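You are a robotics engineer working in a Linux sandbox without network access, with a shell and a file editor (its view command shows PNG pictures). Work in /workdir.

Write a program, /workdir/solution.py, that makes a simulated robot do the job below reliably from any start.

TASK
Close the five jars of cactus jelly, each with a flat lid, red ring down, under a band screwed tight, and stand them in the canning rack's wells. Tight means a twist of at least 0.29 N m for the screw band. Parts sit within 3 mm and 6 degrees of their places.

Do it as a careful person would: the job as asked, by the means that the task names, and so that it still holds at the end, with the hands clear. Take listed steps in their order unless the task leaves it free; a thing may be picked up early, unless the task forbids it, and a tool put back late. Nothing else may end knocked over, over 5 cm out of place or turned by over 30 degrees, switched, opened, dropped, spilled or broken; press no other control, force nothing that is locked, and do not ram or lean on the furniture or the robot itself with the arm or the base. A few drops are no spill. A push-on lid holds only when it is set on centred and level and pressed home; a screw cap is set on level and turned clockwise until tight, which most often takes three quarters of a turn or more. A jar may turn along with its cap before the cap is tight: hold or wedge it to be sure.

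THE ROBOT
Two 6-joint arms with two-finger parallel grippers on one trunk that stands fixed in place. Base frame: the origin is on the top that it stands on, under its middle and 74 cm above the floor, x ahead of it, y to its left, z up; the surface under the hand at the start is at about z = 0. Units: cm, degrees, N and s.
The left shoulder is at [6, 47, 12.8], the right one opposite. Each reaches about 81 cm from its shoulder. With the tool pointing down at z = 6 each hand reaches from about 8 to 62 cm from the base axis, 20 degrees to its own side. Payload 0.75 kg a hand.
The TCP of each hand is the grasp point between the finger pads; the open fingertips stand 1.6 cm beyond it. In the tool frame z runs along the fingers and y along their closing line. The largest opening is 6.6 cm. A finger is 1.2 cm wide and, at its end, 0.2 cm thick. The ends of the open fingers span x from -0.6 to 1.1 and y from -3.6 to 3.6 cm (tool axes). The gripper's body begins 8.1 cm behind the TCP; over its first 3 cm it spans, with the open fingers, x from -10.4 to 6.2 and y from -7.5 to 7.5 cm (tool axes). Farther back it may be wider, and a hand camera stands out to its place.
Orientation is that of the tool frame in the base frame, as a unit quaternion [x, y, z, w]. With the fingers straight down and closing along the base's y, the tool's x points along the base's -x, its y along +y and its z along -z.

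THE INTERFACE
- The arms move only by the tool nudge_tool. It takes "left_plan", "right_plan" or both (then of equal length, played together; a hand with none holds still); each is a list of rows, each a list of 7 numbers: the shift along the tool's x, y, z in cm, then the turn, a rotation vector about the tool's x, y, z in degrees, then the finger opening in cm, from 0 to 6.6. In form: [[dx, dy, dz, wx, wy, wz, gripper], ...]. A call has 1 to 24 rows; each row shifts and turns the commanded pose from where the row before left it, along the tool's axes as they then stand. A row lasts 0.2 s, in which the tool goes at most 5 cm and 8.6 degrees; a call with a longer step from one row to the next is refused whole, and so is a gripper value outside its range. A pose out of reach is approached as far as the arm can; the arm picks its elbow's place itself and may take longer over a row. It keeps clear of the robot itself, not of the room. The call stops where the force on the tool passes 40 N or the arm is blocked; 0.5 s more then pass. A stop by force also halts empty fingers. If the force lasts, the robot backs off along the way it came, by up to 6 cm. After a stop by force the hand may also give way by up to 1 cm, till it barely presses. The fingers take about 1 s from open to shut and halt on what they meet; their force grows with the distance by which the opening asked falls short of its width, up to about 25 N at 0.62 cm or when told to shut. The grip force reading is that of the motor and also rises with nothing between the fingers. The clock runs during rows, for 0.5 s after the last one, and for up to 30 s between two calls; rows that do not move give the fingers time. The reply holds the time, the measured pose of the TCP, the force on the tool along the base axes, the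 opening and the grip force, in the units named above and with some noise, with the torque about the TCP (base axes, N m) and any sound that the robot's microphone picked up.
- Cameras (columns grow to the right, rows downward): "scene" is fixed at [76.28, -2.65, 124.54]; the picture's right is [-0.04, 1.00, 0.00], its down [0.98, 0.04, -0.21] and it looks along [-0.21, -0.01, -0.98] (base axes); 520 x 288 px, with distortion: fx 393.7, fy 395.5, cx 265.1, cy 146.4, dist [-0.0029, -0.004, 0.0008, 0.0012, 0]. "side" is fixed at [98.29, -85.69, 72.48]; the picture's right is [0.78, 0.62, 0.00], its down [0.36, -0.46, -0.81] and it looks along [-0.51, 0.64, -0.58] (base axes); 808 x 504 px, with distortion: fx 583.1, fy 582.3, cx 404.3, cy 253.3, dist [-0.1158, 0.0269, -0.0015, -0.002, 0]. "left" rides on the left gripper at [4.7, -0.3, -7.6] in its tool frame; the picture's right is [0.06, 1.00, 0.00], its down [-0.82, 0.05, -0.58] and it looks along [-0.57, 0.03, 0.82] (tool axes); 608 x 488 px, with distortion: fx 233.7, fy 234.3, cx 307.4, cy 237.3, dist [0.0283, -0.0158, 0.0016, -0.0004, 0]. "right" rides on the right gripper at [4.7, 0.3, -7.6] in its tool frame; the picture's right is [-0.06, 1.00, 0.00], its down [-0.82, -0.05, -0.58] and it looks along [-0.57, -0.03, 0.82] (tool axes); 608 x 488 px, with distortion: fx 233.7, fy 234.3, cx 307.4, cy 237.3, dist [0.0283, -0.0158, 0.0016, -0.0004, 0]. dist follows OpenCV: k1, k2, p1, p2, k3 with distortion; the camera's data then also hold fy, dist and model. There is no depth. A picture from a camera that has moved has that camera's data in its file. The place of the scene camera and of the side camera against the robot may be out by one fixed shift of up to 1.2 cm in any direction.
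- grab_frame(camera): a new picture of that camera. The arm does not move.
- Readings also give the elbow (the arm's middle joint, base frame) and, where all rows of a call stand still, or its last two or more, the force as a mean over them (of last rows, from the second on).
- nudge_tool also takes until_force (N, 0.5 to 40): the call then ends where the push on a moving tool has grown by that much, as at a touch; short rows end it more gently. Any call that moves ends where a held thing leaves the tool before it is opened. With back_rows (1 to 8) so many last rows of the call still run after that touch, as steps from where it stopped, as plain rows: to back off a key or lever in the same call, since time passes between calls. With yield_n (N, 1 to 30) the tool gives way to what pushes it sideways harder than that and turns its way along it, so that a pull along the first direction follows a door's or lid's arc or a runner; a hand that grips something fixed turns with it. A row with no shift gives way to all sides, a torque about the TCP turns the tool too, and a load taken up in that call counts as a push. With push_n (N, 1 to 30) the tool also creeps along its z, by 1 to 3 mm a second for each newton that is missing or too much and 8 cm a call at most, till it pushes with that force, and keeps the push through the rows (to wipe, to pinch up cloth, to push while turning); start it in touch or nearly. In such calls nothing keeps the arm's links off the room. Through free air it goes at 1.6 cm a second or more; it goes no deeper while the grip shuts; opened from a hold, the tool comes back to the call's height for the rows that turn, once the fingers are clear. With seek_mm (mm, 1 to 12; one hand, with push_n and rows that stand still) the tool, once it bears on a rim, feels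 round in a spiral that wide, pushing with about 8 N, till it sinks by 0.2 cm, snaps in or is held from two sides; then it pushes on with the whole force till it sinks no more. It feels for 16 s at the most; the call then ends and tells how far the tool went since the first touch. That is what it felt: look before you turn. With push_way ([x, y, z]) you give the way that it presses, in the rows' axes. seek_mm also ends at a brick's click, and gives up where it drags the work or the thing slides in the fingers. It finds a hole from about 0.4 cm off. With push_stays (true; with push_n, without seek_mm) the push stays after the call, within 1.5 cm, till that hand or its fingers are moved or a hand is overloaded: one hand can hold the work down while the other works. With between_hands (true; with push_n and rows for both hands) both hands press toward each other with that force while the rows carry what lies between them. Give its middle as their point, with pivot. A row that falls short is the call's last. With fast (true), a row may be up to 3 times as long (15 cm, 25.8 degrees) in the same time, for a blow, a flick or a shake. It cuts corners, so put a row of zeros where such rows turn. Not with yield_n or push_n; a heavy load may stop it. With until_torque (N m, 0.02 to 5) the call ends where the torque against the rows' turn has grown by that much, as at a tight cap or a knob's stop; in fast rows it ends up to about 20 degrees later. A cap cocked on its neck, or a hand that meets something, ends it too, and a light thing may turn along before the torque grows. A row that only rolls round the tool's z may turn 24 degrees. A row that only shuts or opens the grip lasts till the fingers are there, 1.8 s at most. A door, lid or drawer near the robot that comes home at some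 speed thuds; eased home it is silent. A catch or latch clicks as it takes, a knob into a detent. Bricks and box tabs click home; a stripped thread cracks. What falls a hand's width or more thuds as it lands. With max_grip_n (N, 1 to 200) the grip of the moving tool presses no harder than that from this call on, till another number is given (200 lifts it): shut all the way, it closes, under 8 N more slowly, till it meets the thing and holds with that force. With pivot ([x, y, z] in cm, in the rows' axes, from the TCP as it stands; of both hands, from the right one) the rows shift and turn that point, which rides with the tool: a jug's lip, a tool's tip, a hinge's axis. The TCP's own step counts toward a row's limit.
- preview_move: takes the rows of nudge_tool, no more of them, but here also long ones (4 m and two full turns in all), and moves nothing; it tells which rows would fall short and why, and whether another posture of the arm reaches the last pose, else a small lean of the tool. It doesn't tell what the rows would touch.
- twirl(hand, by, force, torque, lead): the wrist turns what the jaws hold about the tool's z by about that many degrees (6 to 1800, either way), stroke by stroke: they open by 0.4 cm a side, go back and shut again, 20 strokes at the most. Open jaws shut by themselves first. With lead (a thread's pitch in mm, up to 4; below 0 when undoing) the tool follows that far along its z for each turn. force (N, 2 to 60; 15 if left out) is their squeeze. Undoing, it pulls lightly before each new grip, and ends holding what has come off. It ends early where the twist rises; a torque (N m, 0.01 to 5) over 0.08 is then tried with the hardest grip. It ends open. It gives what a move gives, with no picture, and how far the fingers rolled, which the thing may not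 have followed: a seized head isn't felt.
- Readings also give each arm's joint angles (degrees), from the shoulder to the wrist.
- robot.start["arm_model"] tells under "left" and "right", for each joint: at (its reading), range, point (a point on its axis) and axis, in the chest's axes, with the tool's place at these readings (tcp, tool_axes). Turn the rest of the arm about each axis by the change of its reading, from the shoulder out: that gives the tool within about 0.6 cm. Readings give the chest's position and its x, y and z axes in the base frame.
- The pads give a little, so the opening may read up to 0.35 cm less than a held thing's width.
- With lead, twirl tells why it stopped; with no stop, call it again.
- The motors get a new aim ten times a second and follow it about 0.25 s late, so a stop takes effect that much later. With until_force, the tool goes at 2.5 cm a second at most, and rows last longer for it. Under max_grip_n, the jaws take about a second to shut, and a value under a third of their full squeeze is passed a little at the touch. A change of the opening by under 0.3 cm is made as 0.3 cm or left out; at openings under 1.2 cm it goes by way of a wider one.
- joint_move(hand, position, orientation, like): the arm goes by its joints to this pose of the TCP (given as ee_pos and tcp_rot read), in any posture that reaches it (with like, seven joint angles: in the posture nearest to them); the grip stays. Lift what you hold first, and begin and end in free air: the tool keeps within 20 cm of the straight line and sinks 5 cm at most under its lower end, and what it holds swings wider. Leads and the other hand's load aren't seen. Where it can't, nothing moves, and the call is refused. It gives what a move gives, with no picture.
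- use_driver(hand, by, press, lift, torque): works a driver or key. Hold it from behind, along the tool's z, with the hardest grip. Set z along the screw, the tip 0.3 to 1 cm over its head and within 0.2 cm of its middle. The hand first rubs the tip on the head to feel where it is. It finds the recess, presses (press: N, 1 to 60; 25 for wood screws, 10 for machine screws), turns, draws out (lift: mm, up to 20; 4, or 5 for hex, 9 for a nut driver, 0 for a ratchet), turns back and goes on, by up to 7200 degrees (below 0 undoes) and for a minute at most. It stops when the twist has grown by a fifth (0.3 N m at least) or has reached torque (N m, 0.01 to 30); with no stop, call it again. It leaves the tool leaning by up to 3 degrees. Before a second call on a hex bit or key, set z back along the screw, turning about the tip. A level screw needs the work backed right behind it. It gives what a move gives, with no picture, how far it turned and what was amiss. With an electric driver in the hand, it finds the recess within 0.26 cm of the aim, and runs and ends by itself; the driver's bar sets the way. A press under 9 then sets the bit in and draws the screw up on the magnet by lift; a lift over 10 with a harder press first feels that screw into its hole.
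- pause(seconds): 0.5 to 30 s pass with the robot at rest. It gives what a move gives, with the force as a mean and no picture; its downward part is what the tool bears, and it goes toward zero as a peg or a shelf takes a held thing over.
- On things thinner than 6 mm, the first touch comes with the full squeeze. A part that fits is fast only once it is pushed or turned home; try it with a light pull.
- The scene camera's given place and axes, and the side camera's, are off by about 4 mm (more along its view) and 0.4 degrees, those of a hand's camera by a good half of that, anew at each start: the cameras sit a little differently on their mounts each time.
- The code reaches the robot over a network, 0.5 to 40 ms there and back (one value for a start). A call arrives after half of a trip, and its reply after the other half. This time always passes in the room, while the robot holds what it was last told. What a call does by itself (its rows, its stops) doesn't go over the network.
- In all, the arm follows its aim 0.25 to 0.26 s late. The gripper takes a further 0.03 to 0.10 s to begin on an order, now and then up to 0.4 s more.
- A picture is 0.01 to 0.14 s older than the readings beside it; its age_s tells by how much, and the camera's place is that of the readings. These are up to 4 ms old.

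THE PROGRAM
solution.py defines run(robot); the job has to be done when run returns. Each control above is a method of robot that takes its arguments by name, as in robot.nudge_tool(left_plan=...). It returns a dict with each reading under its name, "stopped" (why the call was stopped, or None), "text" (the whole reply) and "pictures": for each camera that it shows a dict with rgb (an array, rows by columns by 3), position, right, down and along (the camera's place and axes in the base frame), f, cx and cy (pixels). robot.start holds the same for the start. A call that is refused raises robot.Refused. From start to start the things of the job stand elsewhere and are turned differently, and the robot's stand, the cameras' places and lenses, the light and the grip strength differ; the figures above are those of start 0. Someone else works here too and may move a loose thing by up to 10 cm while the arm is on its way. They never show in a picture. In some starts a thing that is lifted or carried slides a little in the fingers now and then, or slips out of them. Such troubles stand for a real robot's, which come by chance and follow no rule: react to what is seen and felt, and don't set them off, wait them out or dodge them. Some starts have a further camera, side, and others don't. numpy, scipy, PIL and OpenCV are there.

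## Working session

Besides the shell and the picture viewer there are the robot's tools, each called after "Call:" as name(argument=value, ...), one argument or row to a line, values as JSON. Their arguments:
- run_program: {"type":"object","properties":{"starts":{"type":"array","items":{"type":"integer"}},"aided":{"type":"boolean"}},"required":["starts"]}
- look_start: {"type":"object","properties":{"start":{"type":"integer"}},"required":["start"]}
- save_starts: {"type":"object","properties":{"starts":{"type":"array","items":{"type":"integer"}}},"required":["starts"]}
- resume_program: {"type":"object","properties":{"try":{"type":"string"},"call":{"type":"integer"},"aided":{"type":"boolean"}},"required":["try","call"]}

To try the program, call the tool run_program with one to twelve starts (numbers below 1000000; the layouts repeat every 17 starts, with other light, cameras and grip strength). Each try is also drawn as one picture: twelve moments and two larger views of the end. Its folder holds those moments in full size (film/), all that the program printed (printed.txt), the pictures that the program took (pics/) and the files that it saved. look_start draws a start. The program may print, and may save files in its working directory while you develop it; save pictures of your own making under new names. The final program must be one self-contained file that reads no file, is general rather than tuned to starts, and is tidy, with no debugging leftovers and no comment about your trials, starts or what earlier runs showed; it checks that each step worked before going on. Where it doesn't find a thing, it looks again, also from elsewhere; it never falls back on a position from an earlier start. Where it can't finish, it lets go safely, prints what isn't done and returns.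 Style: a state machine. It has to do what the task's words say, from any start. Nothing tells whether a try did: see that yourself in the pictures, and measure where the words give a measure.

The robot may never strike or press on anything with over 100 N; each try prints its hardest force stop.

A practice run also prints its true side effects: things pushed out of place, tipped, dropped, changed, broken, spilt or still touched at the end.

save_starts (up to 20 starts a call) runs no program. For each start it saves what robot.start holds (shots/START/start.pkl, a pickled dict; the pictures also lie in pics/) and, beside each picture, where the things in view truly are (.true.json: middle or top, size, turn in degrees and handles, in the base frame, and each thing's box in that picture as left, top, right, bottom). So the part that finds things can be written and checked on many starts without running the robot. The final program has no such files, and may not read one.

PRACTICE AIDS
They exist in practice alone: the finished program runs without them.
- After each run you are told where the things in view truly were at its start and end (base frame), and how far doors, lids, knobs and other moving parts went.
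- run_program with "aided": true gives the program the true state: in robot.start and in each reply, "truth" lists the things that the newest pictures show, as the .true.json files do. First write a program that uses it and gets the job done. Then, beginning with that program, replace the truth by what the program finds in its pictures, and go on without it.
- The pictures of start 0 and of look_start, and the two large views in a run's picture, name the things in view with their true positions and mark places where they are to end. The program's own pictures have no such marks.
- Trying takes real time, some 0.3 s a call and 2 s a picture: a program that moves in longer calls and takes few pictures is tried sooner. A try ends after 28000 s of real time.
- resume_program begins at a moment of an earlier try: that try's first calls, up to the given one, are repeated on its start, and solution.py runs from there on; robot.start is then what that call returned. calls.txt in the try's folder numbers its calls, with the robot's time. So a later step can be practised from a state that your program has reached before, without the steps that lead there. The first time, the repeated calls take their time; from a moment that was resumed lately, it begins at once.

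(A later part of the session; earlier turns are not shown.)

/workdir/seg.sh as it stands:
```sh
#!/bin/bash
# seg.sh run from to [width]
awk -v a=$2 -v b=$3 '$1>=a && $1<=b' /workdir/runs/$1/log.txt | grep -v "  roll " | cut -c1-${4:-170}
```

```bash
cd /workdir && ./seg.sh 095_start226 935 1075 190 | head -90
```

```text
938 == next_step t 1464 real 2406
938 == inspect_station t 1464 real 2406
941 work shows jar off 1.03 rise 0.14 lean 0.9
941 top jar [40.6  10.19 10.74] lean 0.9 q 0.94 1.00 
941 == take_lid t 1472 real 2414
943 examine lid [45.04 43.56  1.54] lean 0.5 q 0.66 1.00 
950 at [ 0.52 -0.4   0.34] [ 7.4 -3.3  4. ]
951 w 5.71
953 Trouble: the fingers have missed the lid
953 == regroup t 1491 real 2441
954 == take_stock t 1493 real 2444
956 work shows jar off 0.04 rise 0.00 lean 0.7
956 top jar [40.6  10.24 10.75] lean 0.7 q 0.88 1.00 
977 new lying jar [31.35  3.95  3.4 ] lean 90.0 q 0.50 0.61 
977 == next_step t 1531 real 2489
977 == inspect_station t 1531 real 2489
980 work shows jar off 0.01 rise 0.02 lean 0.8
980 top jar [40.59 10.2  10.76] lean 0.8 q 0.94 1.00 
980 == take_lid t 1539 real 2497
982 examine lid [44.54 43.42  1.53] lean 0.6 q 0.63 1.00 
989 at [ 0.35 -0.26  0.32] [ 8.6 -2.1  3.3]
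991   ! stop 991 ['left_ee_pos: [45.28, 43.35, 4.65]', 'left_contact_force: [1.1, 1.1, -1.9]', 'left_gripper_width: 5.77', 'left_elbow: [13.8, 47.52, 42.4]', "left joints allow a turn about 
991 Trouble: stopped in row 4 (left hand): the held thing left the tool
991 == regroup t 1555 real 2520
993 == take_stock t 1558 real 2523
995 work shows jar off 0.04 rise -0.02 lean 0.5
995 top jar [40.58 10.24 10.74] lean 0.5 q 0.96 1.00 
999 new lid [43.78 43.86  1.26] lean 0.6 q 0.60 1.00 
999 == next_step t 1568 real 2534
999 == inspect_station t 1568 real 2534
1001 work shows jar off 0.02 rise -0.01 lean 0.6
1001 top jar [40.58 10.22 10.75] lean 0.6 q 0.95 1.00 
1001 == take_lid t 1572 real 2538
1003 examine lid [43.53 43.86  1.59] lean 0.5 q 0.73 1.00 
1010 at [ 0.65 -0.08  0.33] [8.5 1.1 2.8]
1011 w 5.49
1013 Trouble: the fingers have missed the lid
1013 == regroup t 1588 real 2563
1014 == take_stock t 1591 real 2566
1016 work shows jar off 0.02 rise -0.01 lean 0.8
1016 top jar [40.6  10.2  10.75] lean 0.8 q 0.87 1.00 
1016 == next_step t 1594 real 2570
1016 == inspect_station t 1594 real 2570
1018 work shows jar off 0.01 rise 0.00 lean 0.7
1018 top jar [40.59 10.22 10.76] lean 0.7 q 0.95 1.00 
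1018 == take_lid t 1596 real 2572
1020 examine lid [42.95 43.73  1.54] lean 0.9 q 0.73 1.00 
1025 at [ 0.68 -0.23  0.31] [ 8.1 -1.7  3.6]
1026 w 5.6
1028 Trouble: the fingers have missed the lid
1028 == regroup t 1612 real 2596
1029 == take_stock t 1614 real 2599
1031 work shows jar off 0.01 rise -0.01 lean 0.3
1031 top jar [40.58 10.21 10.75] lean 0.3 q 0.89 1.00 
1031 == next_step t 1617 real 2603
1031 == inspect_station t 1617 real 2603
1033 work shows jar off 0.01 rise -0.02 lean 0.4
1033 top jar [40.58 10.22 10.74] lean 0.4 q 0.95 1.00 
1033 == take_lid t 1619 real 2606
1035 examine lid [42.37 43.64  1.6 ] lean 0.9 q 0.70 1.00 
1040 at [0.75 0.09 0.31] [ 8.1 -1.2  3.1]
1041 w 5.42
1043 Trouble: the fingers have missed the lid
1043 == regroup t 1635 real 2630
1044 == take_stock t 1637 real 2632
1046 work shows jar off 0.04 rise 0.01 lean 0.8
1046 top jar [40.62 10.21 10.75] lean 0.8 q 0.82 1.00 
1046 == next_step t 1640 real 2636
1046 == inspect_station t 1640 real 2636
1048 work shows jar off 0.05 rise 0.01 lean 0.7
1048 top jar [40.63 10.22 10.75] lean 0.7 q 0.91 1.00 
1048 == take_lid t 1642 real 2638
1050 examine lid [41.77 43.61  1.54] lean 0.5 q 0.58 1.00 
1055 at [ 0.62 -0.2   0.33] [ 8.5 -2.   4.4]
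1056 w 5.77
1058 Trouble: the fingers have missed the lid
1058 == regroup t 1658 real 2660
1059 == take_stock t 1660 real 2663
1061 work shows jar off 0.01 rise -0.02 lean 0.7
1061 top jar [40.62 10.21 10.74] lean 0.7 q 0.93 1.00 
1061 == next_step t 1663 real 2667
1061 == inspect_station t 1663 real 2667
1063 work shows jar off 0.02 rise 0.00 lean 0.7
1063 top jar [40.61 10.23 10.76] lean 0.7 q 0.95 1.00 
1063 == take_lid t 1665 real 2670
1065 examine lid [41.46 43.6   1.59] lean 0.9 q 0.68 1.00 
1070 at [ 0.79 -0.01  0.33] [ 8.6 -0.4  2. ]
1071   ! stop 1071 ['left_ee_pos: [43.6, 43.57, 2.85]', 'left_contact_force: [-3.6, 1.2, 4.5]', 'left_gripper_width: 5.6', 'left_elbow: [14.3, 46.21, 42.2]', "left joints allow a turn about 
1071 Trouble: stopped in row 1 (left hand): the held thing left the tool
1071 == regroup t 1678 real 2690
```

```bash
cd /workdir && sed -n 1,215p src/c_arm.py
```

```text
# ---------------------------------------------------------------- the arms

OPEN = 6.6
JOINTS = [0, 1, 3, 4, 5, 6]
BACKLASH = np.array([0.25, 0.2, 0.56, 0.1, 0.16, 0.33])
SOFTNESS = np.array([0.23, 0.23, 0.25, 0.0, 0.0, 0.0])  # degrees per N m
# How far off the readings may be: joint zeros (degrees), the arm's foot, the tool's place (cm) and its turn.
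ERROR_SPREAD = np.array([1.5, 0.6, 0.6, 3.0, 3.0, 3.0, 1.0, 0.4, 0.5, 0.3, 0.3, 0.3, 0.4, 0.4, 0.4])


# The hand's bulk in the tool frame: rail, mount, camera and wrist, and one finger counted from its pad.
PALM = np.vstack([box((-2.5, 2.5), (-7.5, 7.5), (-8.1, -11.1)), box((-10.4, -6.0), (-2.2, 2.2), (-8.0, -12.0)),
                  box((3.2, 6.2), (-1.8, 1.8), (-7.6, -11.0)), box((-2.5, 2.5), (-2.5, 2.5), (-11.1, -22.5))])
FINGER = np.vstack([box((-2.0, 2.35), (0.75, 4.3), (-5.6, -8.0)), *(
    np.linspace(tip, root, 8) for tip, root in (([TIP_BACK, TIP_THICK, TIP_Z], [2.3, 3.3, -5.4]), ([TIP_BACK, 0, TIP_Z], [2.3, 0.7, -5.4]),
                                               ([TIP_FRONT, 0, TIP_Z], [-2.3, 0.6, -4.4]), ([TIP_FRONT, TIP_THICK, TIP_Z], [-2.3, 2.6, -5.4])))])
# The links' undersides, from their joints: toward the next joint, along the joint's axis, and up.
UPPER_ARM = np.vstack([box((12.0, 30.0), (-2.2, 2.2), (-1.4, -1.4), 1.2), box((28.3, 28.3), (-4.7, 4.7), (-7.6, -1.4), 1.2)]) @ turn(EY, 11.3)
FOREARM = np.vstack([box((0.0, 6.0), (-5.1, 5.1), (-1.7, -1.7), 1.5), box((7.5, 30.0), (-2.4, 2.4), (-2.2, -2.2), 1.6)])
BERTH, LOW_BERTH = 2.0, 1.4  # the room that the arms like to keep round them, and what will do to keep a jar low
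LEAST_BEND = 32.0  # a straighter elbow is hard to steer


class Link:
    """The robot and its newest readings."""

    def __init__(self, robot):
        self.robot, self.reading = robot, robot.start
        self.count = 0  # DEV
        self.truth = robot.start.get("truth")  # DEV

    def call(self, name, **arguments):
        self.count += 1  # DEV
        try:
            reply = getattr(self.robot, name)(**arguments)
        except self.robot.Refused as refusal:
            raise Trouble(f"the robot refused a call ({refusal})") from refusal
        if "left_ee_pos" in reply:
            self.reading = reply
        self.truth = reply.get("truth") or self.truth  # DEV
        return reply


class Linkage:
    """An arm's kinematics, and the errors of its readings as far as its camera has shown them."""

    def __init__(self, start, hand):
        model, chest, origin = start["arm_model"][hand], np.array(start["chest axes"]).T, start["chest position"]
        self.zero, self.limits = np.array(model["at"])[JOINTS], np.array(model["range"])[JOINTS]
        self.points = np.array(model["point"])[JOINTS] @ chest.T + origin
        self.axes = unit(np.array(model["axis"])[JOINTS] @ chest.T)
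        u, _, v = np.linalg.svd(chest @ np.array(model["tool_axes"]).T)
        self.tool = chest @ model["tcp"] + origin, u @ v
        self.error = np.zeros(len(ERROR_SPREAD))
        self.sightings = []

    def chain(self, q):
        """The tool's pose as it is read at these angles, and each joint's place and axis."""
        rotation, shift, points, axes = np.eye(3), np.zeros(3), [], []
        for point, axis, angle in zip(self.points, self.axes, q - self.zero):
            points.append(rotation @ point + shift)
            axes.append(rotation @ axis)
            joint = turn(axis, angle)
            rotation, shift = rotation @ joint, shift + rotation @ (point - joint @ point)
        return rotation @ self.tool[0] + shift, rotation @ self.tool[1], np.array(points), np.array(axes)

    def true_chain(self, q):
        p, r, points, axes = self.chain(q + self.error[:6])
        foot, shift, twist = self.error[6:].reshape(3, 3)
        return p + foot + r @ shift, r @ to_matrix(twist), points + foot, axes

    @staticmethod
    def jacobian(point, points, axes):
        return np.vstack([cross(axes, point - points).T * RADIAN, axes.T])

    def angles(self, reading, hand):
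        """The joint angles, refined by the finer readings of the tool and the elbow."""
        rough = np.array(reading[hand + "_joint angles"])[JOINTS]
        p, r, points, axes = self.chain(rough)
        elbow = self.jacobian(points[2], points, axes)[:3] * [1, 1, 0, 0, 0, 0]
        seen = Rotation.from_quat(reading[hand + "_tcp_rot"]).as_matrix()
        misfit = np.r_[reading[hand + "_ee_pos"] - p, to_vector(seen @ r.T), reading[hand + "_elbow"] - points[2]]
        weight = 1 / np.repeat([0.01, 0.04, 0.015, 0.04, 0.04], 3)
        rows = np.vstack([self.jacobian(p, points, axes), elbow, np.eye(6)]) * weight[:, None]
        return rough + np.linalg.lstsq(rows, np.r_[misfit, np.zeros(6)] * weight, rcond=None)[0]

    def solve(self, p, r, q, point=np.zeros(3)):
        """Angles near q for a true pose, and the miss. Where wrist or elbow get straight, it turns round the tool's point."""
        q, goal = np.array(q, float), p + r @ point
        weight = np.array([120, 120, 120, 5, 5, 0.5])
        for _ in range(40):
            at, axes_now, points, axes = self.true_chain(q)
            at = at + axes_now @ point
            misfit = np.r_[goal - at, to_vector(r @ axes_now.T)]
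            calm = np.eye(6)[3] * max(np.cos(q[4] * RADIAN), 0) ** 16 / 6
            bend = np.eye(6)[2] * 4.0 * (q[2] < LEAST_BEND)
            rows = np.vstack([self.jacobian(at, points, axes) * weight[:, None], calm, bend, 0.02 * np.eye(6)])
            step = np.linalg.lstsq(rows, np.r_[misfit * weight, -calm @ q, bend @ (LEAST_BEND - q), np.zeros(6)], rcond=None)[0]
            q = np.clip(q + step / max(1, np.abs(step).max() / 15), *(self.limits + [3, -3]).T)
            if np.abs(step).max() < 0.005:
                break
        return q, size(misfit * [1, 1, 1, 0.1, 0.1, 0.02])

    def calibrate(self):
        """Finds the errors under which all sightings of each part agree, with level tops at their places as far as known."""
        known = dict(sighting[1:3] for sighting in self.sightings)
        keys, count, places = list(known), len(self.error), {}
        expected, spread = np.concatenate(list(known.values())), np.tile([0.5, 0.5, 0.1], len(keys))
        given = ~np.isnan(expected)
        for slack in (10.0, 4.0, 2.0, 2.0, 2.0):
            chains = {q: self.true_chain(np.array(q)) for q in {sighting[0] for sighting in self.sightings}}
            basis, rows, misfits = np.eye(count + 3 * len(keys)), [], []
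            for q, key, _, eye, centre, normal in self.sightings:
                p, r, points, axes = chains[q]
                at, up, sight, column = p + r @ centre, r @ normal, r @ (centre - eye), count + 3 * keys.index(key)
                row, weight = np.zeros((5, len(basis))), np.eye(5) / 0.05
                row[:3, :count] = np.c_[self.jacobian(at, points, axes)[:3], np.eye(3), r, cross(r.T, at - p).T * RADIAN]
                row[3:, :count] = np.c_[cross(axes, up).T, np.zeros((3, 6)), cross(r.T, up).T][:2] * RADIAN
                row[:3, column:column + 3] = -np.eye(3)
                far = max(size(sight), 15)
                weight[:3, :3] = np.vstack([spokes(unit(sight), 4)[:2] / (0.0025 * far), unit(sight) / (0.0007 * far ** 2)])
                rows.append(weight @ row)
                misfits.append(weight @ np.r_[places.setdefault(key, at) - at, -up[:2]])
            rows = np.vstack([*rows, (basis[count:] / spread[:, None])[given]])
            misfits = np.concatenate([*misfits, ((expected - np.concatenate([places[key] for key in keys])) / spread)[given]])
            weighted, prior = rows.T / (1 + (misfits / slack) ** 2), basis[:count] / ERROR_SPREAD[:, None]
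            step = np.linalg.solve(weighted @ rows + prior.T @ prior, weighted @ misfits - prior.T @ (self.error / ERROR_SPREAD))
            self.error = self.error + step[:count]
            places = {key: places[key] + shift for key, shift in zip(keys, step[count:].reshape(-1, 3))}
        self.fitness = np.median(np.abs(misfits[:5 * len(self.sightings)].reshape(-1, 5)), 0)  # DEV
        return places


class Arm:
    """Moves one hand by true poses, making up for the joints' friction, and takes its pictures."""
    slipped = False  # DEV

    def __init__(self, link, hand, room):
        self.link, self.hand, self.room, self.model = link, hand, room, Linkage(link.robot.start, hand)
        self.shoulder, self.opening, self.load, self.held = self.model.points[1], OPEN, 0.0, None
        self.known, self.camera_errors = (None, None), []
        self.astray = self.slipped = False
        self.restart()

    def read(self, name):
        return np.array(self.link.reading[f"{self.hand}_{name}"])

    @property
    def q(self):
        if self.known[0] is not self.link.reading:
            self.known = self.link.reading, self.model.angles(self.link.reading, self.hand)
        return self.known[1]

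    @property
    def pose(self):
        return self.model.true_chain(self.q)[:2]

    @property
    def width(self):
        return float(self.read("gripper_width"))

    @property
    def carried(self):
        return self.held.moved(*self.pose)

    @property
    def gripping(self):
        return not self.slipped and self.width > max(self.opening + 0.08, 0.3)

    def touches(self, part):
        """Whether both fingers bear on a part that is given in the tool frame."""
        face = np.vstack([np.linspace([x, 0, TIP_Z], [1.9 * x - 0.5, 0.16, 0], 4) for x in (TIP_FRONT, 0.4, TIP_BACK)])
        return all(-1.3 < part.distance((face + EY * self.width / 2) * [1, side, 1]).min() < 0.35 for side in (1, -1))

    def hold(self, part, load=0.0):
        p, r = self.pose
        self.held, self.load, self.slipped = part.moved(-r.T @ p, r.T), load, False

    @contextmanager
    def unladen(self):
        """For plans that are to leave what is held out of account."""
        held, self.held = self.held, None
        try:
            yield
        finally:
            self.held = held

    def restart(self):
        """After a stop the robot's command is where the tool stands."""
        self.command, self.bias, self.aim, self.anchor = self.model.chain(self.q)[:2], np.zeros(6), self.pose, PAD

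    def facing(self, p):
        return bearing(np.asarray(p) - self.shoulder)

    def play(self, rows, **options):
        for first in range(0, len(rows), 24):
            plan = [[float(v) for v in row] for row in rows[first:first + 24]]
            reply = self.link.call("nudge_tool", **{self.hand + "_plan": plan}, **options)
            self.astray = self.astray or any("out of reach" in name for name in reply)
            if any("out of reach" in name for name in reply): print("  !", self.link.count, [v for k, v in reply.items() if "reach" in k])  # DEV
            if reply["stopped"]: print("  ! stop", self.link.count, [l for l in reply["text"].split("\n") if l.startswith(self.hand + "_") and l[len(self.hand) + 1] in "ecg" or ":" not in l[:22]], len(plan))  # DEV
            if reply["stopped"]:
                self.slipped = self.slipped or "left the tool" in reply["stopped"]
                self.restart()
                raise Trouble(reply["stopped"].split(";")[0])

    def send(self, commands):
        """Commands one set of joint angles after the other."""
        rows = []
        for command in commands:
            (p0, r0), (p, r) = self.command, self.model.chain(command)[:2]
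            spin = to_vector(r0.T @ r)
            n = int(max(1, np.ceil(size(p - p0) / 4.9), np.ceil(size(spin) / 8.5)))
```

```bash
cd /workdir && sed -n 215,488p src/c_arm.py
```

```text
            n = int(max(1, np.ceil(size(p - p0) / 4.9), np.ceil(size(spin) / 8.5)))
            rows += [[*((r0 @ to_matrix(spin * i / n)).T @ (p - p0) / n), *(spin / n), self.opening] for i in range(n)]
            self.command = p, r
        self.play(rows)

    def lead(self, q, way, push=0.0):
        """How far the joints' command has to be ahead for them to move this way and push down with this force."""
        p, r, points, axes = self.model.chain(q)
        levers = [self.model.jacobian(at, points, axes)[2] / RADIAN / 100 for at in (p, points[2], points[4], p - 10 * r[:, 2])]
        torque = levers[0] * (self.load - push)
        burden = np.eye(6)[1] * (sum(levers[1:]) + 0.12 * torque)
        sag = 1.25 * burden + 0.9 * np.eye(6)[1] + SOFTNESS * torque * [1, 0.35, 1, 1, 1, 1]
        return self.bias + sag + way * (BACKLASH + 0.5 * np.abs(burden))

    def track(self, path, learn=True):
        """Follows joint angles; each joint is led by its backlash, in the way that it is moving."""
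        path = np.vstack([self.q, path])
        ways = np.clip(np.diff(path, axis=0) * (len(path) - 1) / 0.06, -1, 1)
        commands = [q + self.lead(q, way) for q, way in zip(path, np.vstack([ways[0], ways]))]
        self.send(commands[int(len(ways) == 1):])
        if learn:
            miss = path[-1] - self.q
            self.bias = np.clip(self.bias + (abs(ways[-1]) > 0.9) * np.where(abs(miss) > 0.25, 0.8, 0.5) * miss, -2.5, 2.5)

    def line(self, q, point, at, r, step, spin_step=6.0):
        """The postures that take a point of the tool from where it is in a posture straight to a place."""
        p0, r0 = self.model.true_chain(q)[:2]
        spin, first, path = to_vector(r0.T @ r), p0 + r0 @ point, []
        n = int(max(1, np.ceil(size(at - first) / step), np.ceil(size(spin) / spin_step)))
        for share in np.arange(1, n + 1) / n:
            axes = r0 @ to_matrix(spin * share)
            q, miss = self.model.solve(first + share * (at - first) - axes @ point, axes, q, point)
            if miss > (1.2 if share == 1 else 2.0):
                raise Trouble(f"the {self.hand} hand does not reach {at.round()}")
            path.append(q)
        return path

    def put(self, point, at, r=None, step=2.0, spin_step=6.0, exact=None, learn=True):
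        """Takes a point of the tool straight to a place, and to within exact cm if that is given."""
        r = self.aim[1] if r is None else r
        self.track(self.line(self.q, point, at, r, step, spin_step), learn)
        self.aim, self.anchor = (at - r @ point, r), point
        if exact:
            self.settle(point, exact)

    def room_along(self, point, poses, spare):
        """The least room and ease on straight lines from here through these places and attitudes."""
        path = [self.q]
        try:
            for at, r in poses:
                path += self.line(path[-1], point, at, r, 2.5, 8.0)
        except Trouble:
            return -np.inf
        return min(min(self.room_at(q, spare), self.ease(q)) for q in path[1:])

    def shift(self, by, **options):
        self.put(self.anchor, self.aim[0] + self.aim[1] @ self.anchor + by, **options)

    def settle(self, point, exact):
        """Trims the pose with as few joints as will do, since each joint that moves lands a little off."""
        weight, before = 1 / np.repeat([0.03, 0.4], 3), np.inf
        for _ in range(5):
            p, r, points, axes = self.model.true_chain(self.q)
            goal_p, goal_r = self.model.true_chain(self.model.solve(*self.aim, self.q, point)[0])[:2]
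            misfit = np.r_[goal_p + goal_r @ point - p - r @ point, to_vector(goal_r @ r.T)]
            if size(misfit[:3]) < exact and size(misfit[3:]) < 1 or size(misfit[:3]) > max(0.3, 0.85 * before):
                return
            before, choices = size(misfit[:3]), []
            for base, shoulder, elbow, roll in itertools.product((0, 1), repeat=4):
                rows = self.model.jacobian(p + r @ point, points, axes) * weight[:, None] * [base, shoulder, elbow, 1, 1, roll]
                step = np.linalg.solve(rows.T @ rows + 0.3 * np.eye(6), rows.T @ (misfit * weight))
                cost = size(rows @ step - misfit * weight) ** 2 + size(0.08 * rows) ** 2 + 0.3 * step @ step
                choices.append((cost, step))
            self.track([self.q + min(choices, key=lambda choice: choice[0])[1]])

    def posture(self, point, at, r, near=None):
        """Joint angles, with elbow and wrist both bent, that put a point of the tool at a place; None if there are none."""
        if near is None:
            base = self.model.zero[0] + self.model.axes[0, 2] * (self.facing(at) - self.facing(self.model.tool[0]))
            near = [base, 10, 80, 0, max(90 - angle_between(r[:, 2], -UP), 45), 0]
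        q, miss = self.model.solve(at - r @ point, r, near, point)
        return q if miss < 0.25 and q[4] > 8 else None

    @staticmethod
    def ease(q):
        """How far a posture is from a straight elbow, a straight wrist and the end of the roll, on the scale of room."""
        return min(0.1 * (q[2] - 28), 0.13 * (q[4] - 6), 0.1 * (169 - abs(q[5])))

    def bulk(self, q):
        """Points that fill the arm's links, the hand and what it holds."""
        p, r, points, axes = self.model.true_chain(q)
        finger, elbow = FINGER + [0, self.opening / 2, 0], points[2] + (self.shoulder - points[1]) / 2
        tool = np.vstack([PALM, finger, finger * [1, -1, 1], *([self.held.outline()] if self.held else [])])
        links = [start + shape @ np.array([unit(end - start), axes[1], cross(unit(end - start), axes[1])])
                 for start, end, shape in ((self.shoulder, elbow, UPPER_ARM), (elbow, points[4], FOREARM))]
        return np.vstack([p + tool @ r.T, *links])

    def room_at(self, q, spare=()):
        if q is None:
            return -np.inf
        points, mount = self.bulk(q), Part("arm's foot", self.shoulder + 4 * UP)
        return min(self.room.distance(points, spare), mount.distance(points[:len(PALM)]).min())

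    def raised(self, q, level):
        """The posture lifted till the hand is above a level, and drawn in as far as keeps the elbow bent and off the card."""
        (p, r), rise = self.model.true_chain(q)[:2], level - self.bulk(q)[:-len(UPPER_ARM) - len(FOREARM), 2].min()
        wanted, options = min(self.room.card_distance(self.bulk(q)) - 0.1, BERTH), [(-np.inf, q)]
        for pull in (0.0, 0.3, 0.6, 1.0) if rise > 0 else ():
            lifted = self.posture(np.zeros(3), p + rise * (UP - pull * heading(self.facing(p))), r, q)
            if lifted is not None:
                options.append((min(self.room.card_distance(self.bulk(lifted)), wanted) + min(self.ease(lifted) - 1, 0), lifted))
                if options[-1][0] == wanted:
                    break
        return max(options, key=lambda option: option[0])[1]

    def stages(self, q0, q1, step):
        """Into how many steps of this length the move between two postures falls."""
        (p0, r0), (p1, r1) = self.model.true_chain(q0)[:2], self.model.true_chain(q1)[:2]
        spin = max(size(to_vector(r0.T @ r1)), np.abs(q1 - q0).max())
        return int(np.ceil(max(size(p1 - p0) / step, spin / (1.8 * step))))

    def between(self, a, b):
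        return np.linspace(a, b, self.stages(a, b, 2.5) + 1)

    def detour(self, start, goal, spare):
        """A level way round what stands between two postures, nearer to the shoulder or farther out; None if there is none."""
        least, ways = min(LOW_BERTH, self.room_at(start, spare), self.room_at(goal, spare)) - 0.05, [(0.0, [start])]
        for q in np.linspace(start, goal, int(self.stages(start, goal, 9.0)) + 2)[1:]:
            (p, r), reached = self.model.true_chain(q)[:2], []
            stops = [goal] if np.allclose(q, goal) else [
                self.posture(PAD, p + r @ PAD - pull * heading(self.facing(p)), turn(UP, off) @ r, q)
                for pull, off in itertools.product(range(-9, 25, 3), (0, 22, -22))]
            for stop in stops:
                if stop is not None and self.ease(stop) > 0.3 and self.room_at(stop, spare) > least:
                    options = sorted(((cost + size(stop - way[-1]) ** 2, way) for cost, way in ways), key=lambda option: option[0])
                    free = ((cost, [*way, stop]) for cost, way in options[:6]
                            if all(self.room_at(on, spare) > least for on in self.between(way[-1], stop)[1:-1]))
                    reached += itertools.islice(free, 1)
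            ways = reached
            if not ways:
                return None
        return ways[0][1]

    def route(self, start, goal, spare):
        """The lowest way between two postures that has room, as the postures at its corners. Glass goes round rather than over."""
        routes = []
        for level, around in [(0.0, False), (4.0, False), (6.2, False), *[(6.2, True)] * bool(self.load),
                              *((level, False) for level in (9.0, 12.2, 13.2, 17.0, 22.0, 29.0))]:
            ends = [self.raised(start, level), self.raised(goal, level)]
            corners = [start, *(around and self.detour(*ends, spare) or ends), goal]
            gaps = np.array([self.room_at(q, spare) for a, b in zip(corners, corners[1:]) for q in self.between(a, b)])
            steps = 0.3 * np.arange(len(gaps)) - 0.3
            wanted = np.minimum(LOW_BERTH - 0.1 if self.load else BERTH, np.minimum(gaps[0] + steps, gaps[-1] + steps[::-1]) - 0.1 * around)
            routes.append((np.min(gaps - wanted), corners))
            if routes[-1][0] >= 0:
                break
        spare_room, corners = max(routes, key=lambda route: route[0])
        if self.load: log("route", level, around, len(corners), "%.2f" % spare_room)  # DEV
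        if spare_room < 0: print("  ! tight route", self.hand, round(spare_room, 2))  # DEV
        if spare_room < -BERTH:
            raise NoWay(f"there is no free way for the {self.hand} arm")
        return corners

    def travel(self, point, at, r, spare=(), exact=None):
        """Takes a point of the tool to a place, round what is in the way, starting and stopping gently."""
        goal = self.posture(point, at, r)
        if goal is None:
            raise Trouble(f"the {self.hand} hand does not reach {at.round()}")
        if self.astray:
            self.astray = False
            self.link.call("joint_move", hand=self.hand, position=self.read("ee_pos").tolist(),
                           orientation=self.read("tcp_rot").tolist(), like=self.read("joint angles").tolist())
            self.restart()
        corners = self.route(self.q, goal, spare)
        for a, b in zip(corners, corners[1:]):
            count = self.stages(a, b, 2.0 if self.load else 3.5)
            stops = np.linspace(a, b, int(np.ceil(count / 19)) + 1)
            for first, last in zip(stops, stops[1:]):
                speeds = np.r_[0.3, 0.7, np.ones(int(np.ceil(count / (len(stops) - 1))) - 1), 0.6, 0.25]
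                self.track(first + np.outer(np.cumsum(speeds) / speeds.sum(), last - first))
        self.aim, self.anchor = (at - r @ point, r), point
        if exact:
            self.settle(point, exact)

    def try_view(self, place, distance, pitch, roll=0.0, yaw=0.0, study_fingers=False):
        """A picture of a place from this distance; the hand leans and turns otherwise where it must."""
        aside = np.copysign(0.5 * distance + 1.5, -self.held.centre[1] - 1) if self.held else 0.0
        point = np.array([4.7 - 0.14 * distance, aside, 0.99 * distance - 7.6])
        for off, more in itertools.product((0, 20, -20), (0, 7, 14, -7, 21, 28, -14, 35, 42, -21)):
            r = attitude(self.facing(place) + yaw + off, pitch + more, roll)
            if self.room_at(self.posture(point, place, r)) > 0.5 * BERTH:
                with suppress(NoWay):
                    self.travel(point, place, r)
                    shot = self.look(study_fingers)
                    if self.held:
                        shot.hide(self.carried.outline(), 4)
                    return shot

    def view(self, place, *pose, **options):
        shot = self.try_view(place, *pose, **options)
        if not shot:
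            raise Trouble(f"the {self.hand} camera gets no view of {place.round()}")
        return shot

    def park(self):
        """Draws the hand back above the arm's own side of the top."""
        at = at_height(self.shoulder, 24.0) + 30.0 * EX
        if size(self.pose[0] - at) > 5:
            self.travel(PAD, at, attitude(0.0, 15.0))

    def fingers(self, *openings, force=200.0):
        self.opening = openings[-1]
        self.play([[0, 0, 0, 0, 0, 0, opening] for opening in openings], max_grip_n=force)
        return self.width

    def open(self):
        """The gripper leaves out small changes, so from a light grip it opens by way of a narrower aim."""
        for detour, force in (([], 200.0), ([OPEN - 0.5], 4.0), ([OPEN - 0.5], 200.0)):
            if self.opening < OPEN or self.width < OPEN - 0.06 or self.read("finger_force") > 2.5:
                self.fingers(*detour, OPEN, force=force)

    def let_go(self, opening=OPEN):
        self.held, self.load = None, 0.0
        if opening < OPEN:
            self.fingers(opening)
        else:
            self.open()

    def withdraw(self):
        """Lifts the hand off whatever it was at."""
        p, r = self.aim = self.pose
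        if not self.held:
            self.let_go(OPEN if self.opening > 3 else 2.6)
        if p[2] < 15 or self.room_at(self.q) < 1:
            ways = [[(p + r @ WAIST + 4.5 * UP, turn(r[:, 1], -more) @ r)] for more in (0, 5, 10)]
            way = max(ways, key=lambda way: min(self.room_along(WAIST, way, [self.room.rack, *self.room.parts]), 0.8))
            with suppress(Trouble):
                self.put(WAIST, *way[0], step=0.7, learn=False)

    def release(self):
        """The last resort: what is held is lowered till it touches, and let go."""
        with suppress(Trouble):
            if self.held:
                down = 2.0 * self.pose[1][2]
                self.play([[*-down, 0, 0, 0, self.opening]] * int(self.pose[0][2] / 2), until_force=15.0)
        with suppress(Trouble):
            self.let_go(OPEN if self.opening > 3 else 2.6)
            self.play([[0, 0, -2.0, 0, 0, 0, self.opening]] * 3)

    def look(self, study_fingers=False):
        """A picture of the hand camera, placed in the true frame."""
        shot = Shot(self.link.call("grab_frame", camera=self.hand)["pictures"][self.hand])
        p, r = self.model.chain(self.q)[:2]
        shot.move(-r.T @ p, r.T)
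        shot.q = self.q
        if study_fingers:
            self.camera_errors.append(camera_error(shot, *finger_edges(self.width), (14, 9, 5, 3, 2)))
        best = sorted(self.camera_errors, key=lambda error: -error[2])[:5]
        shot.origin = shot.origin + (np.median([error[0] for error in best], 0) if best else 0)
        shot.hide_fingers(np.zeros(3), np.eye(3), self.width)
        shot.tool = np.zeros(3), np.eye(3)
        self.place(shot)
        keep(self, shot)  # DEV
        return shot

    def place(self, shot):
        """Puts a shot where the newest calibration has it."""
        (p0, r0), (p, r) = shot.tool, self.model.true_chain(shot.q)[:2]
        shot.move(p - r @ r0.T @ p0, r @ r0.T)
        shot.tool = p, r

    def note(self, shot, key, place, seen):
        p, r = shot.tool
        self.model.sightings.append((tuple(shot.q), key, place, (shot.origin - p) @ r, (seen.centre - p) @ r, seen.normal @ r))
```

```bash
cd /workdir && grep -n "HEEL\|TIP_\|WAIST =\|ROOT =\|BLADE\|PAD =" src/a_base.py src/b_vision.py src/d_find.py src/e_room.py | cut -c1-220; python t55.py 3 1 095_start225:638,654,671 2>&1 | tail -3; cat t55.py; ls runs/095_start225/pics | sed -n '/^06[3-6]\|^6[3-6]/p' | head -30
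```

```text
src/b_vision.py:35:TIP_Z, TIP_FRONT, TIP_BACK, TIP_THICK = 1.56, -0.09, 0.88, 0.21
src/b_vision.py:37:PAD, HEEL = np.array([0.4, 0.0, TIP_Z]), np.array([TIP_BACK, 0.0, TIP_Z])
src/b_vision.py:39:WAIST, ROOT = np.array([1.28, 0.0, -0.44]), np.array([1.88, 0.0, -3.44])
src/b_vision.py:40:BLADE = np.array([0.7, 0.0, -0.44])  # and here they take its body
src/b_vision.py:147:        front, back = np.array([TIP_FRONT, 0, TIP_Z]), np.array([TIP_BACK, 0, TIP_Z])
src/b_vision.py:148:        outer = back + [0, TIP_THICK, 0]
src/b_vision.py:169:    front, back = np.array([TIP_FRONT, opening / 2, TIP_Z]), np.array([TIP_BACK, opening / 2, TIP_Z])
src/b_vision.py:171:    points = np.vstack([back + [0, TIP_THICK, 0] + long * BACK_EDGE, back + short * (front - back),
from ld import *
import sys
ims=[]
for spec in sys.argv[3:]:
    run,calls=spec.split(':'); S=shots_of(run)
    if '-' in calls: a,b=map(int,calls.split('-')); cs=[c for c in S if a<=c<=b]
    else: cs=[int(c) for c in calls.split(',')]
    for c in cs:
        sh=S[c]; im=canvas(sh)
        if sh.held: draw(sh,sh.held.kind,sh.held.moved(*sh.tool),im)
        im[sh.clear==0]=(im[sh.clear==0]*0.7).astype(np.uint8)
        z=float(sys.argv[2]); im=cv2.resize(im,None,fx=z,fy=z,interpolation=cv2.INTER_AREA)
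        cv2.putText(im,run[-8:]+':%d'%c,(3,14),0,0.5,(0,255,0),1); ims.append(im)
sheet(ims,int(sys.argv[1]))
064_right.json
064_right.png
649_right.json
649_right.png
651_right.json
651_right.png
653_right.json
653_right.png
657_right.json
657_right.png
666_right.json
666_right.png
```

```bash
cd /workdir && grep -n "==\|Trouble" runs/095_start225/log.txt | cut -d: -f2- | awk '$1<130' | cut -c1-80 | tr '\n' ';'; echo; echo; grep "==\|Trouble" runs/095_start226/log.txt | awk '$1<200' | cut -c1-80 | tr '\n' ';'; echo; ./seg.sh 095_start225 60 135 170
```

```text
0 == survey t 0 real 0;63 == choose_station t 129 real 164;63 == next_step t 129 real 170;63 == take_band t 129 real 170;74 == put_aside t 145 real 187;83 == next_step t 158 real 207;83 == take_lid t 158 real 207;97 == next_step t 173 real 226;97 == take_jar t 173 real 226;119 == bring_jar t 198 real 275;

0 == survey t 0 real 1;52 == choose_station t 111 real 147;52 == next_step t 111 real 153;52 == take_band t 111 real 153;67 == put_aside t 132 real 178;76 == next_step t 146 real 201;76 == take_lid t 146 real 201;86 == next_step t 158 real 217;86 == take_jar t 158 real 217;107 == bring_jar t 185 real 271;110 Trouble: stopped in row 15 (right hand): the held thing left the tool;110 == regroup t 195 real 295;111 == next_step t 196 real 297;111 == find_work t 196 real 297;111 == put_aside t 196 real 297;122 == next_step t 215 real 341;122 == find_work t 215 real 341;124 == stand_up t 218 real 347;135 Trouble: the fingers had no room round the lying jar;135 == regroup t 249 real 380;138 == take_stock t 253 real 383;159 == next_step t 289 real 428;159 == take_jar t 289 real 428;178 == bring_jar t 312 real 460;192 == next_step t 336 real 497;192 == inspect_station t 336 real 497;195 == take_lid t 344 real 507;
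60 new lying jar [ 64.72 -67.51   3.4 ] lean 90.0 q 0.66 1.00 
63 new band [39.94 11.45  2.52] lean 4.4 q 0.66 0.99 
63 == choose_station t 129 real 164
63 station [38.5  10.54  1.  ] 15
63 plan [('0.18', 1, 'l', 44), ('0.18', 4, 'r', 44), ('0.18', 1, 'l', 44), ('0.21', 3, 'r', 32), ('0.18', 1, 'l', 44), ('0.30', 0, 'r', 44), ('0.20', 1, 'l', 44), ('0.52'
63 == next_step t 129 real 170
63 == take_band t 129 real 170
65 examine band [40.01 11.43  2.75] lean 0.5 q 0.68 1.00 
74 hold band q 0.89 0.53 moved [-0.03 -0.2   0.09] 1.5 w 0.84 29.1 ahead/up [0.57 0.6 ] True
74 hold band [39.99 11.33  5.75] lean 1.5 q 0.89 0.53 
74 == put_aside t 145 real 187
78 hold band q 0.76 0.55 moved [-0.02 -0.03 -0.05] 0.9 w 0.84 29.1 ahead/up [0.56 0.46] True
78 hold band [51.85 27.36  5.37] lean 1.3 q 0.76 0.55 
83 == next_step t 158 real 207
83 == take_lid t 158 real 207
86 examine lid [51.2  16.16  2.68] lean 0.4 q 0.72 1.00 
94 at [ 0.07 -0.12  0.01] [ 8.7 -5.4 -3.3]
97 hold lid q 0.53 0.86 moved [-0.17 -0.12  0.05] 0.3 w 6.14 7.8 ahead/up [-1.51  1.25] True
97 hold lid [50.99 16.26  5.69] lean 0.9 q 0.53 0.86 
97 == next_step t 173 real 226
97 == take_jar t 173 real 226
100 examine jar [ 40.35 -29.85  10.64] lean 1.1 q 0.86 1.00 
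103 examine jar [ 40.32 -29.81  10.61] lean 0.7 q 0.63 1.00 
116 at [-0.17  0.18 -0.07] [1.7 1.1 3. ]
119 hold jar q 0.55 0.44 moved [-0.09  0.04  0.06] 0.3 w 6.17 29.1 ahead/up [-1.65  2.12] True
119 hold jar [ 40.54 -30.03  13.75] lean 0.4 q 0.55 0.44 
119 == bring_jar t 198 real 275
119 route 6.2 False 4 0.26
124 hold jar q 0.46 0.41 moved [-0.22 -0.22  0.07] 0.2 w 6.17 28.6 ahead/up [-1.93  2.2 ] True
124 hold jar [38.24 10.38 13.51] lean 0.2 q 0.46 0.41 
132 == next_step t 219 real 323
132 == inspect_station t 219 real 323
```

```bash
cd /workdir && grep "==\|Trouble" runs/095_start225/log.txt | awk '$1>=130 && $1<640' | cut -c1-80 | sed 's/ t [0-9]* real [0-9]*//' | tr '\n' ';'; echo; ./seg.sh 095_start225 132 175 170; echo ---; ./seg.sh 095_start226 100 160 200
```

```text
132 == next_step;132 == inspect_station;137 == put_aside;147 == next_step;147 == inspect_station;150 == take_lid;161 == set_lid;177 == inspect_station;180 == take_band;194 == set_band;218 == inspect_station;221 == tighten;247 == inspect_station;251 == tighten;282 == inspect_station;285 == inspect_closed_jar;287 == take_closed_jar;303 == stow;315 == inspect_closed_jar;317 == take_closed_jar;336 == stow;353 == inspect_closed_jar;357 == next_step;357 == take_jar;377 == bring_jar;394 == next_step;394 == inspect_station;397 == take_lid;409 == set_lid;425 == inspect_station;428 == take_band;437 == set_band;453 == inspect_station;456 == tighten;481 == inspect_station;485 == tighten;514 == inspect_station;517 == inspect_closed_jar;519 == take_closed_jar;536 == stow;550 == inspect_closed_jar;552 == take_closed_jar;573 == stow;594 == inspect_closed_jar;599 == next_step;599 == take_jar;614 == bring_jar;633 == next_step;633 == inspect_station;636 == take_lid;
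132 == next_step t 219 real 323
132 == inspect_station t 219 real 323
137 work shows lid off 0.50 rise -1.02 lean 4.7
137 top lid [38.7  10.08  9.58] lean 4.7 q 0.37 1.00 
137 == put_aside t 230 real 344
139 hold lid q 0.60 0.87 moved [-0.11 -0.12  0.04] 0.0 w 6.14 8.5 ahead/up [-1.62  1.3 ] True
139 hold lid [49.9  36.59  5.19] lean 0.8 q 0.60 0.87 
147 == next_step t 245 real 379
147 == inspect_station t 245 real 379
150 work shows jar off 0.63 rise 0.12 lean 1.9
150 top jar [38.81 10.7  10.72] lean 1.9 q 0.81 1.00 
150 == take_lid t 250 real 384
152 examine lid [61.98 10.57  2.69] lean 0.7 q 0.66 1.00 
158 at [-0.21  0.12 -0.17] [14.2 -7.5 -1.7]
161 hold lid q 0.44 0.79 moved [-0.16 -0.19  0.03] 0.7 w 6.23 8.0 ahead/up [-1.37  1.45] True
161 hold lid q 0.30 0.79 moved [ 0.1  -0.18  0.01] 2.2 w 6.23 8.0 ahead/up [-1.15  1.43] True
161 hold lid q 0.32 0.85 moved [ 1.29 -0.73  0.31] 20.0 w 6.23 8.0 ahead/up [0.14 1.72] True
161 hold lid [62.08 10.38  5.43] lean 0.9 q 0.44 0.79 
161 == set_lid t 263 real 405
164 hold lid q 0.44 0.80 moved [ 0.06  0.05 -0.  ] 0.8 w 6.23 7.9 ahead/up [-1.4   1.42] True
164 hold lid q 0.36 0.79 moved [0.07 0.15 0.1 ] 2.7 w 6.23 7.9 ahead/up [-1.45  1.53] True
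164 hold lid q 0.33 0.96 moved [ 2.08 -1.78  0.37] 18.3 w 6.23 7.9 ahead/up [1.32 1.8 ] True
164 hold lid [39.14 10.56 14.86] lean 1.7 q 0.44 0.80 
164 under it [-0.03  0.12  0.06] q 0.69 0.41
171 above [ 0.06 -0.09  0.09]
172 lowered [ 0.05 -0.06  0.33] [-0.3 -1.   6.7]
---
104 at [ 0.01 -0.07  0.13] [ 0.9 -0.4  3.8]
107 hold jar q 0.41 0.42 moved [ 0.22  0.3  -0.  ] 0.3 w 6.19 33.1 ahead/up [-1.51  1.48] True
107 hold jar q 0.41 0.42 moved [ 0.22  0.3  -0.  ] 0.3 w 6.19 33.1 ahead/up [-1.51  1.48] True
107 == bring_jar t 185 real 271
107 route 6.2 False 4 0.92
110   ! stop 110 ['right_ee_pos: [41.44, 11.88, 17.31]', 'right_contact_force: [2.7, 3.5, 0.7]', 'right_gripper_width: 5.0', 'right_elbow: [18.61, -28.09, 33.3]', "right joints allow a turn about the 
110 Trouble: stopped in row 15 (right hand): the held thing left the tool
110 == regroup t 195 real 295
111 == next_step t 196 real 297
111 == find_work t 196 real 297
111 == put_aside t 196 real 297
114 hold lid q 0.52 0.88 moved [-0.09 -0.07  0.06] 0.3 w 6.19 5.8 ahead/up [-1.61  1.12] True
114 hold lid [45.02 42.74  5.07] lean 0.1 q 0.52 0.88 
122 == next_step t 215 real 341
122 == find_work t 215 real 341
124 found lying jar [29.75  2.64  3.4 ] lean 90.0 q 0.74 0.58 
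124 == stand_up t 218 real 347
127 lying lying jar [29.88  2.74  3.4 ] lean 90.0 q 0.51 1.00 
135 rolled lying jar [29.88  2.74  3.4 ] lean 90.0 q 0.51 1.00 
135 Trouble: the fingers had no room round the lying jar
135 == regroup t 249 real 380
138 == take_stock t 253 real 383
159 == next_step t 289 real 428
159 == take_jar t 289 real 428
```

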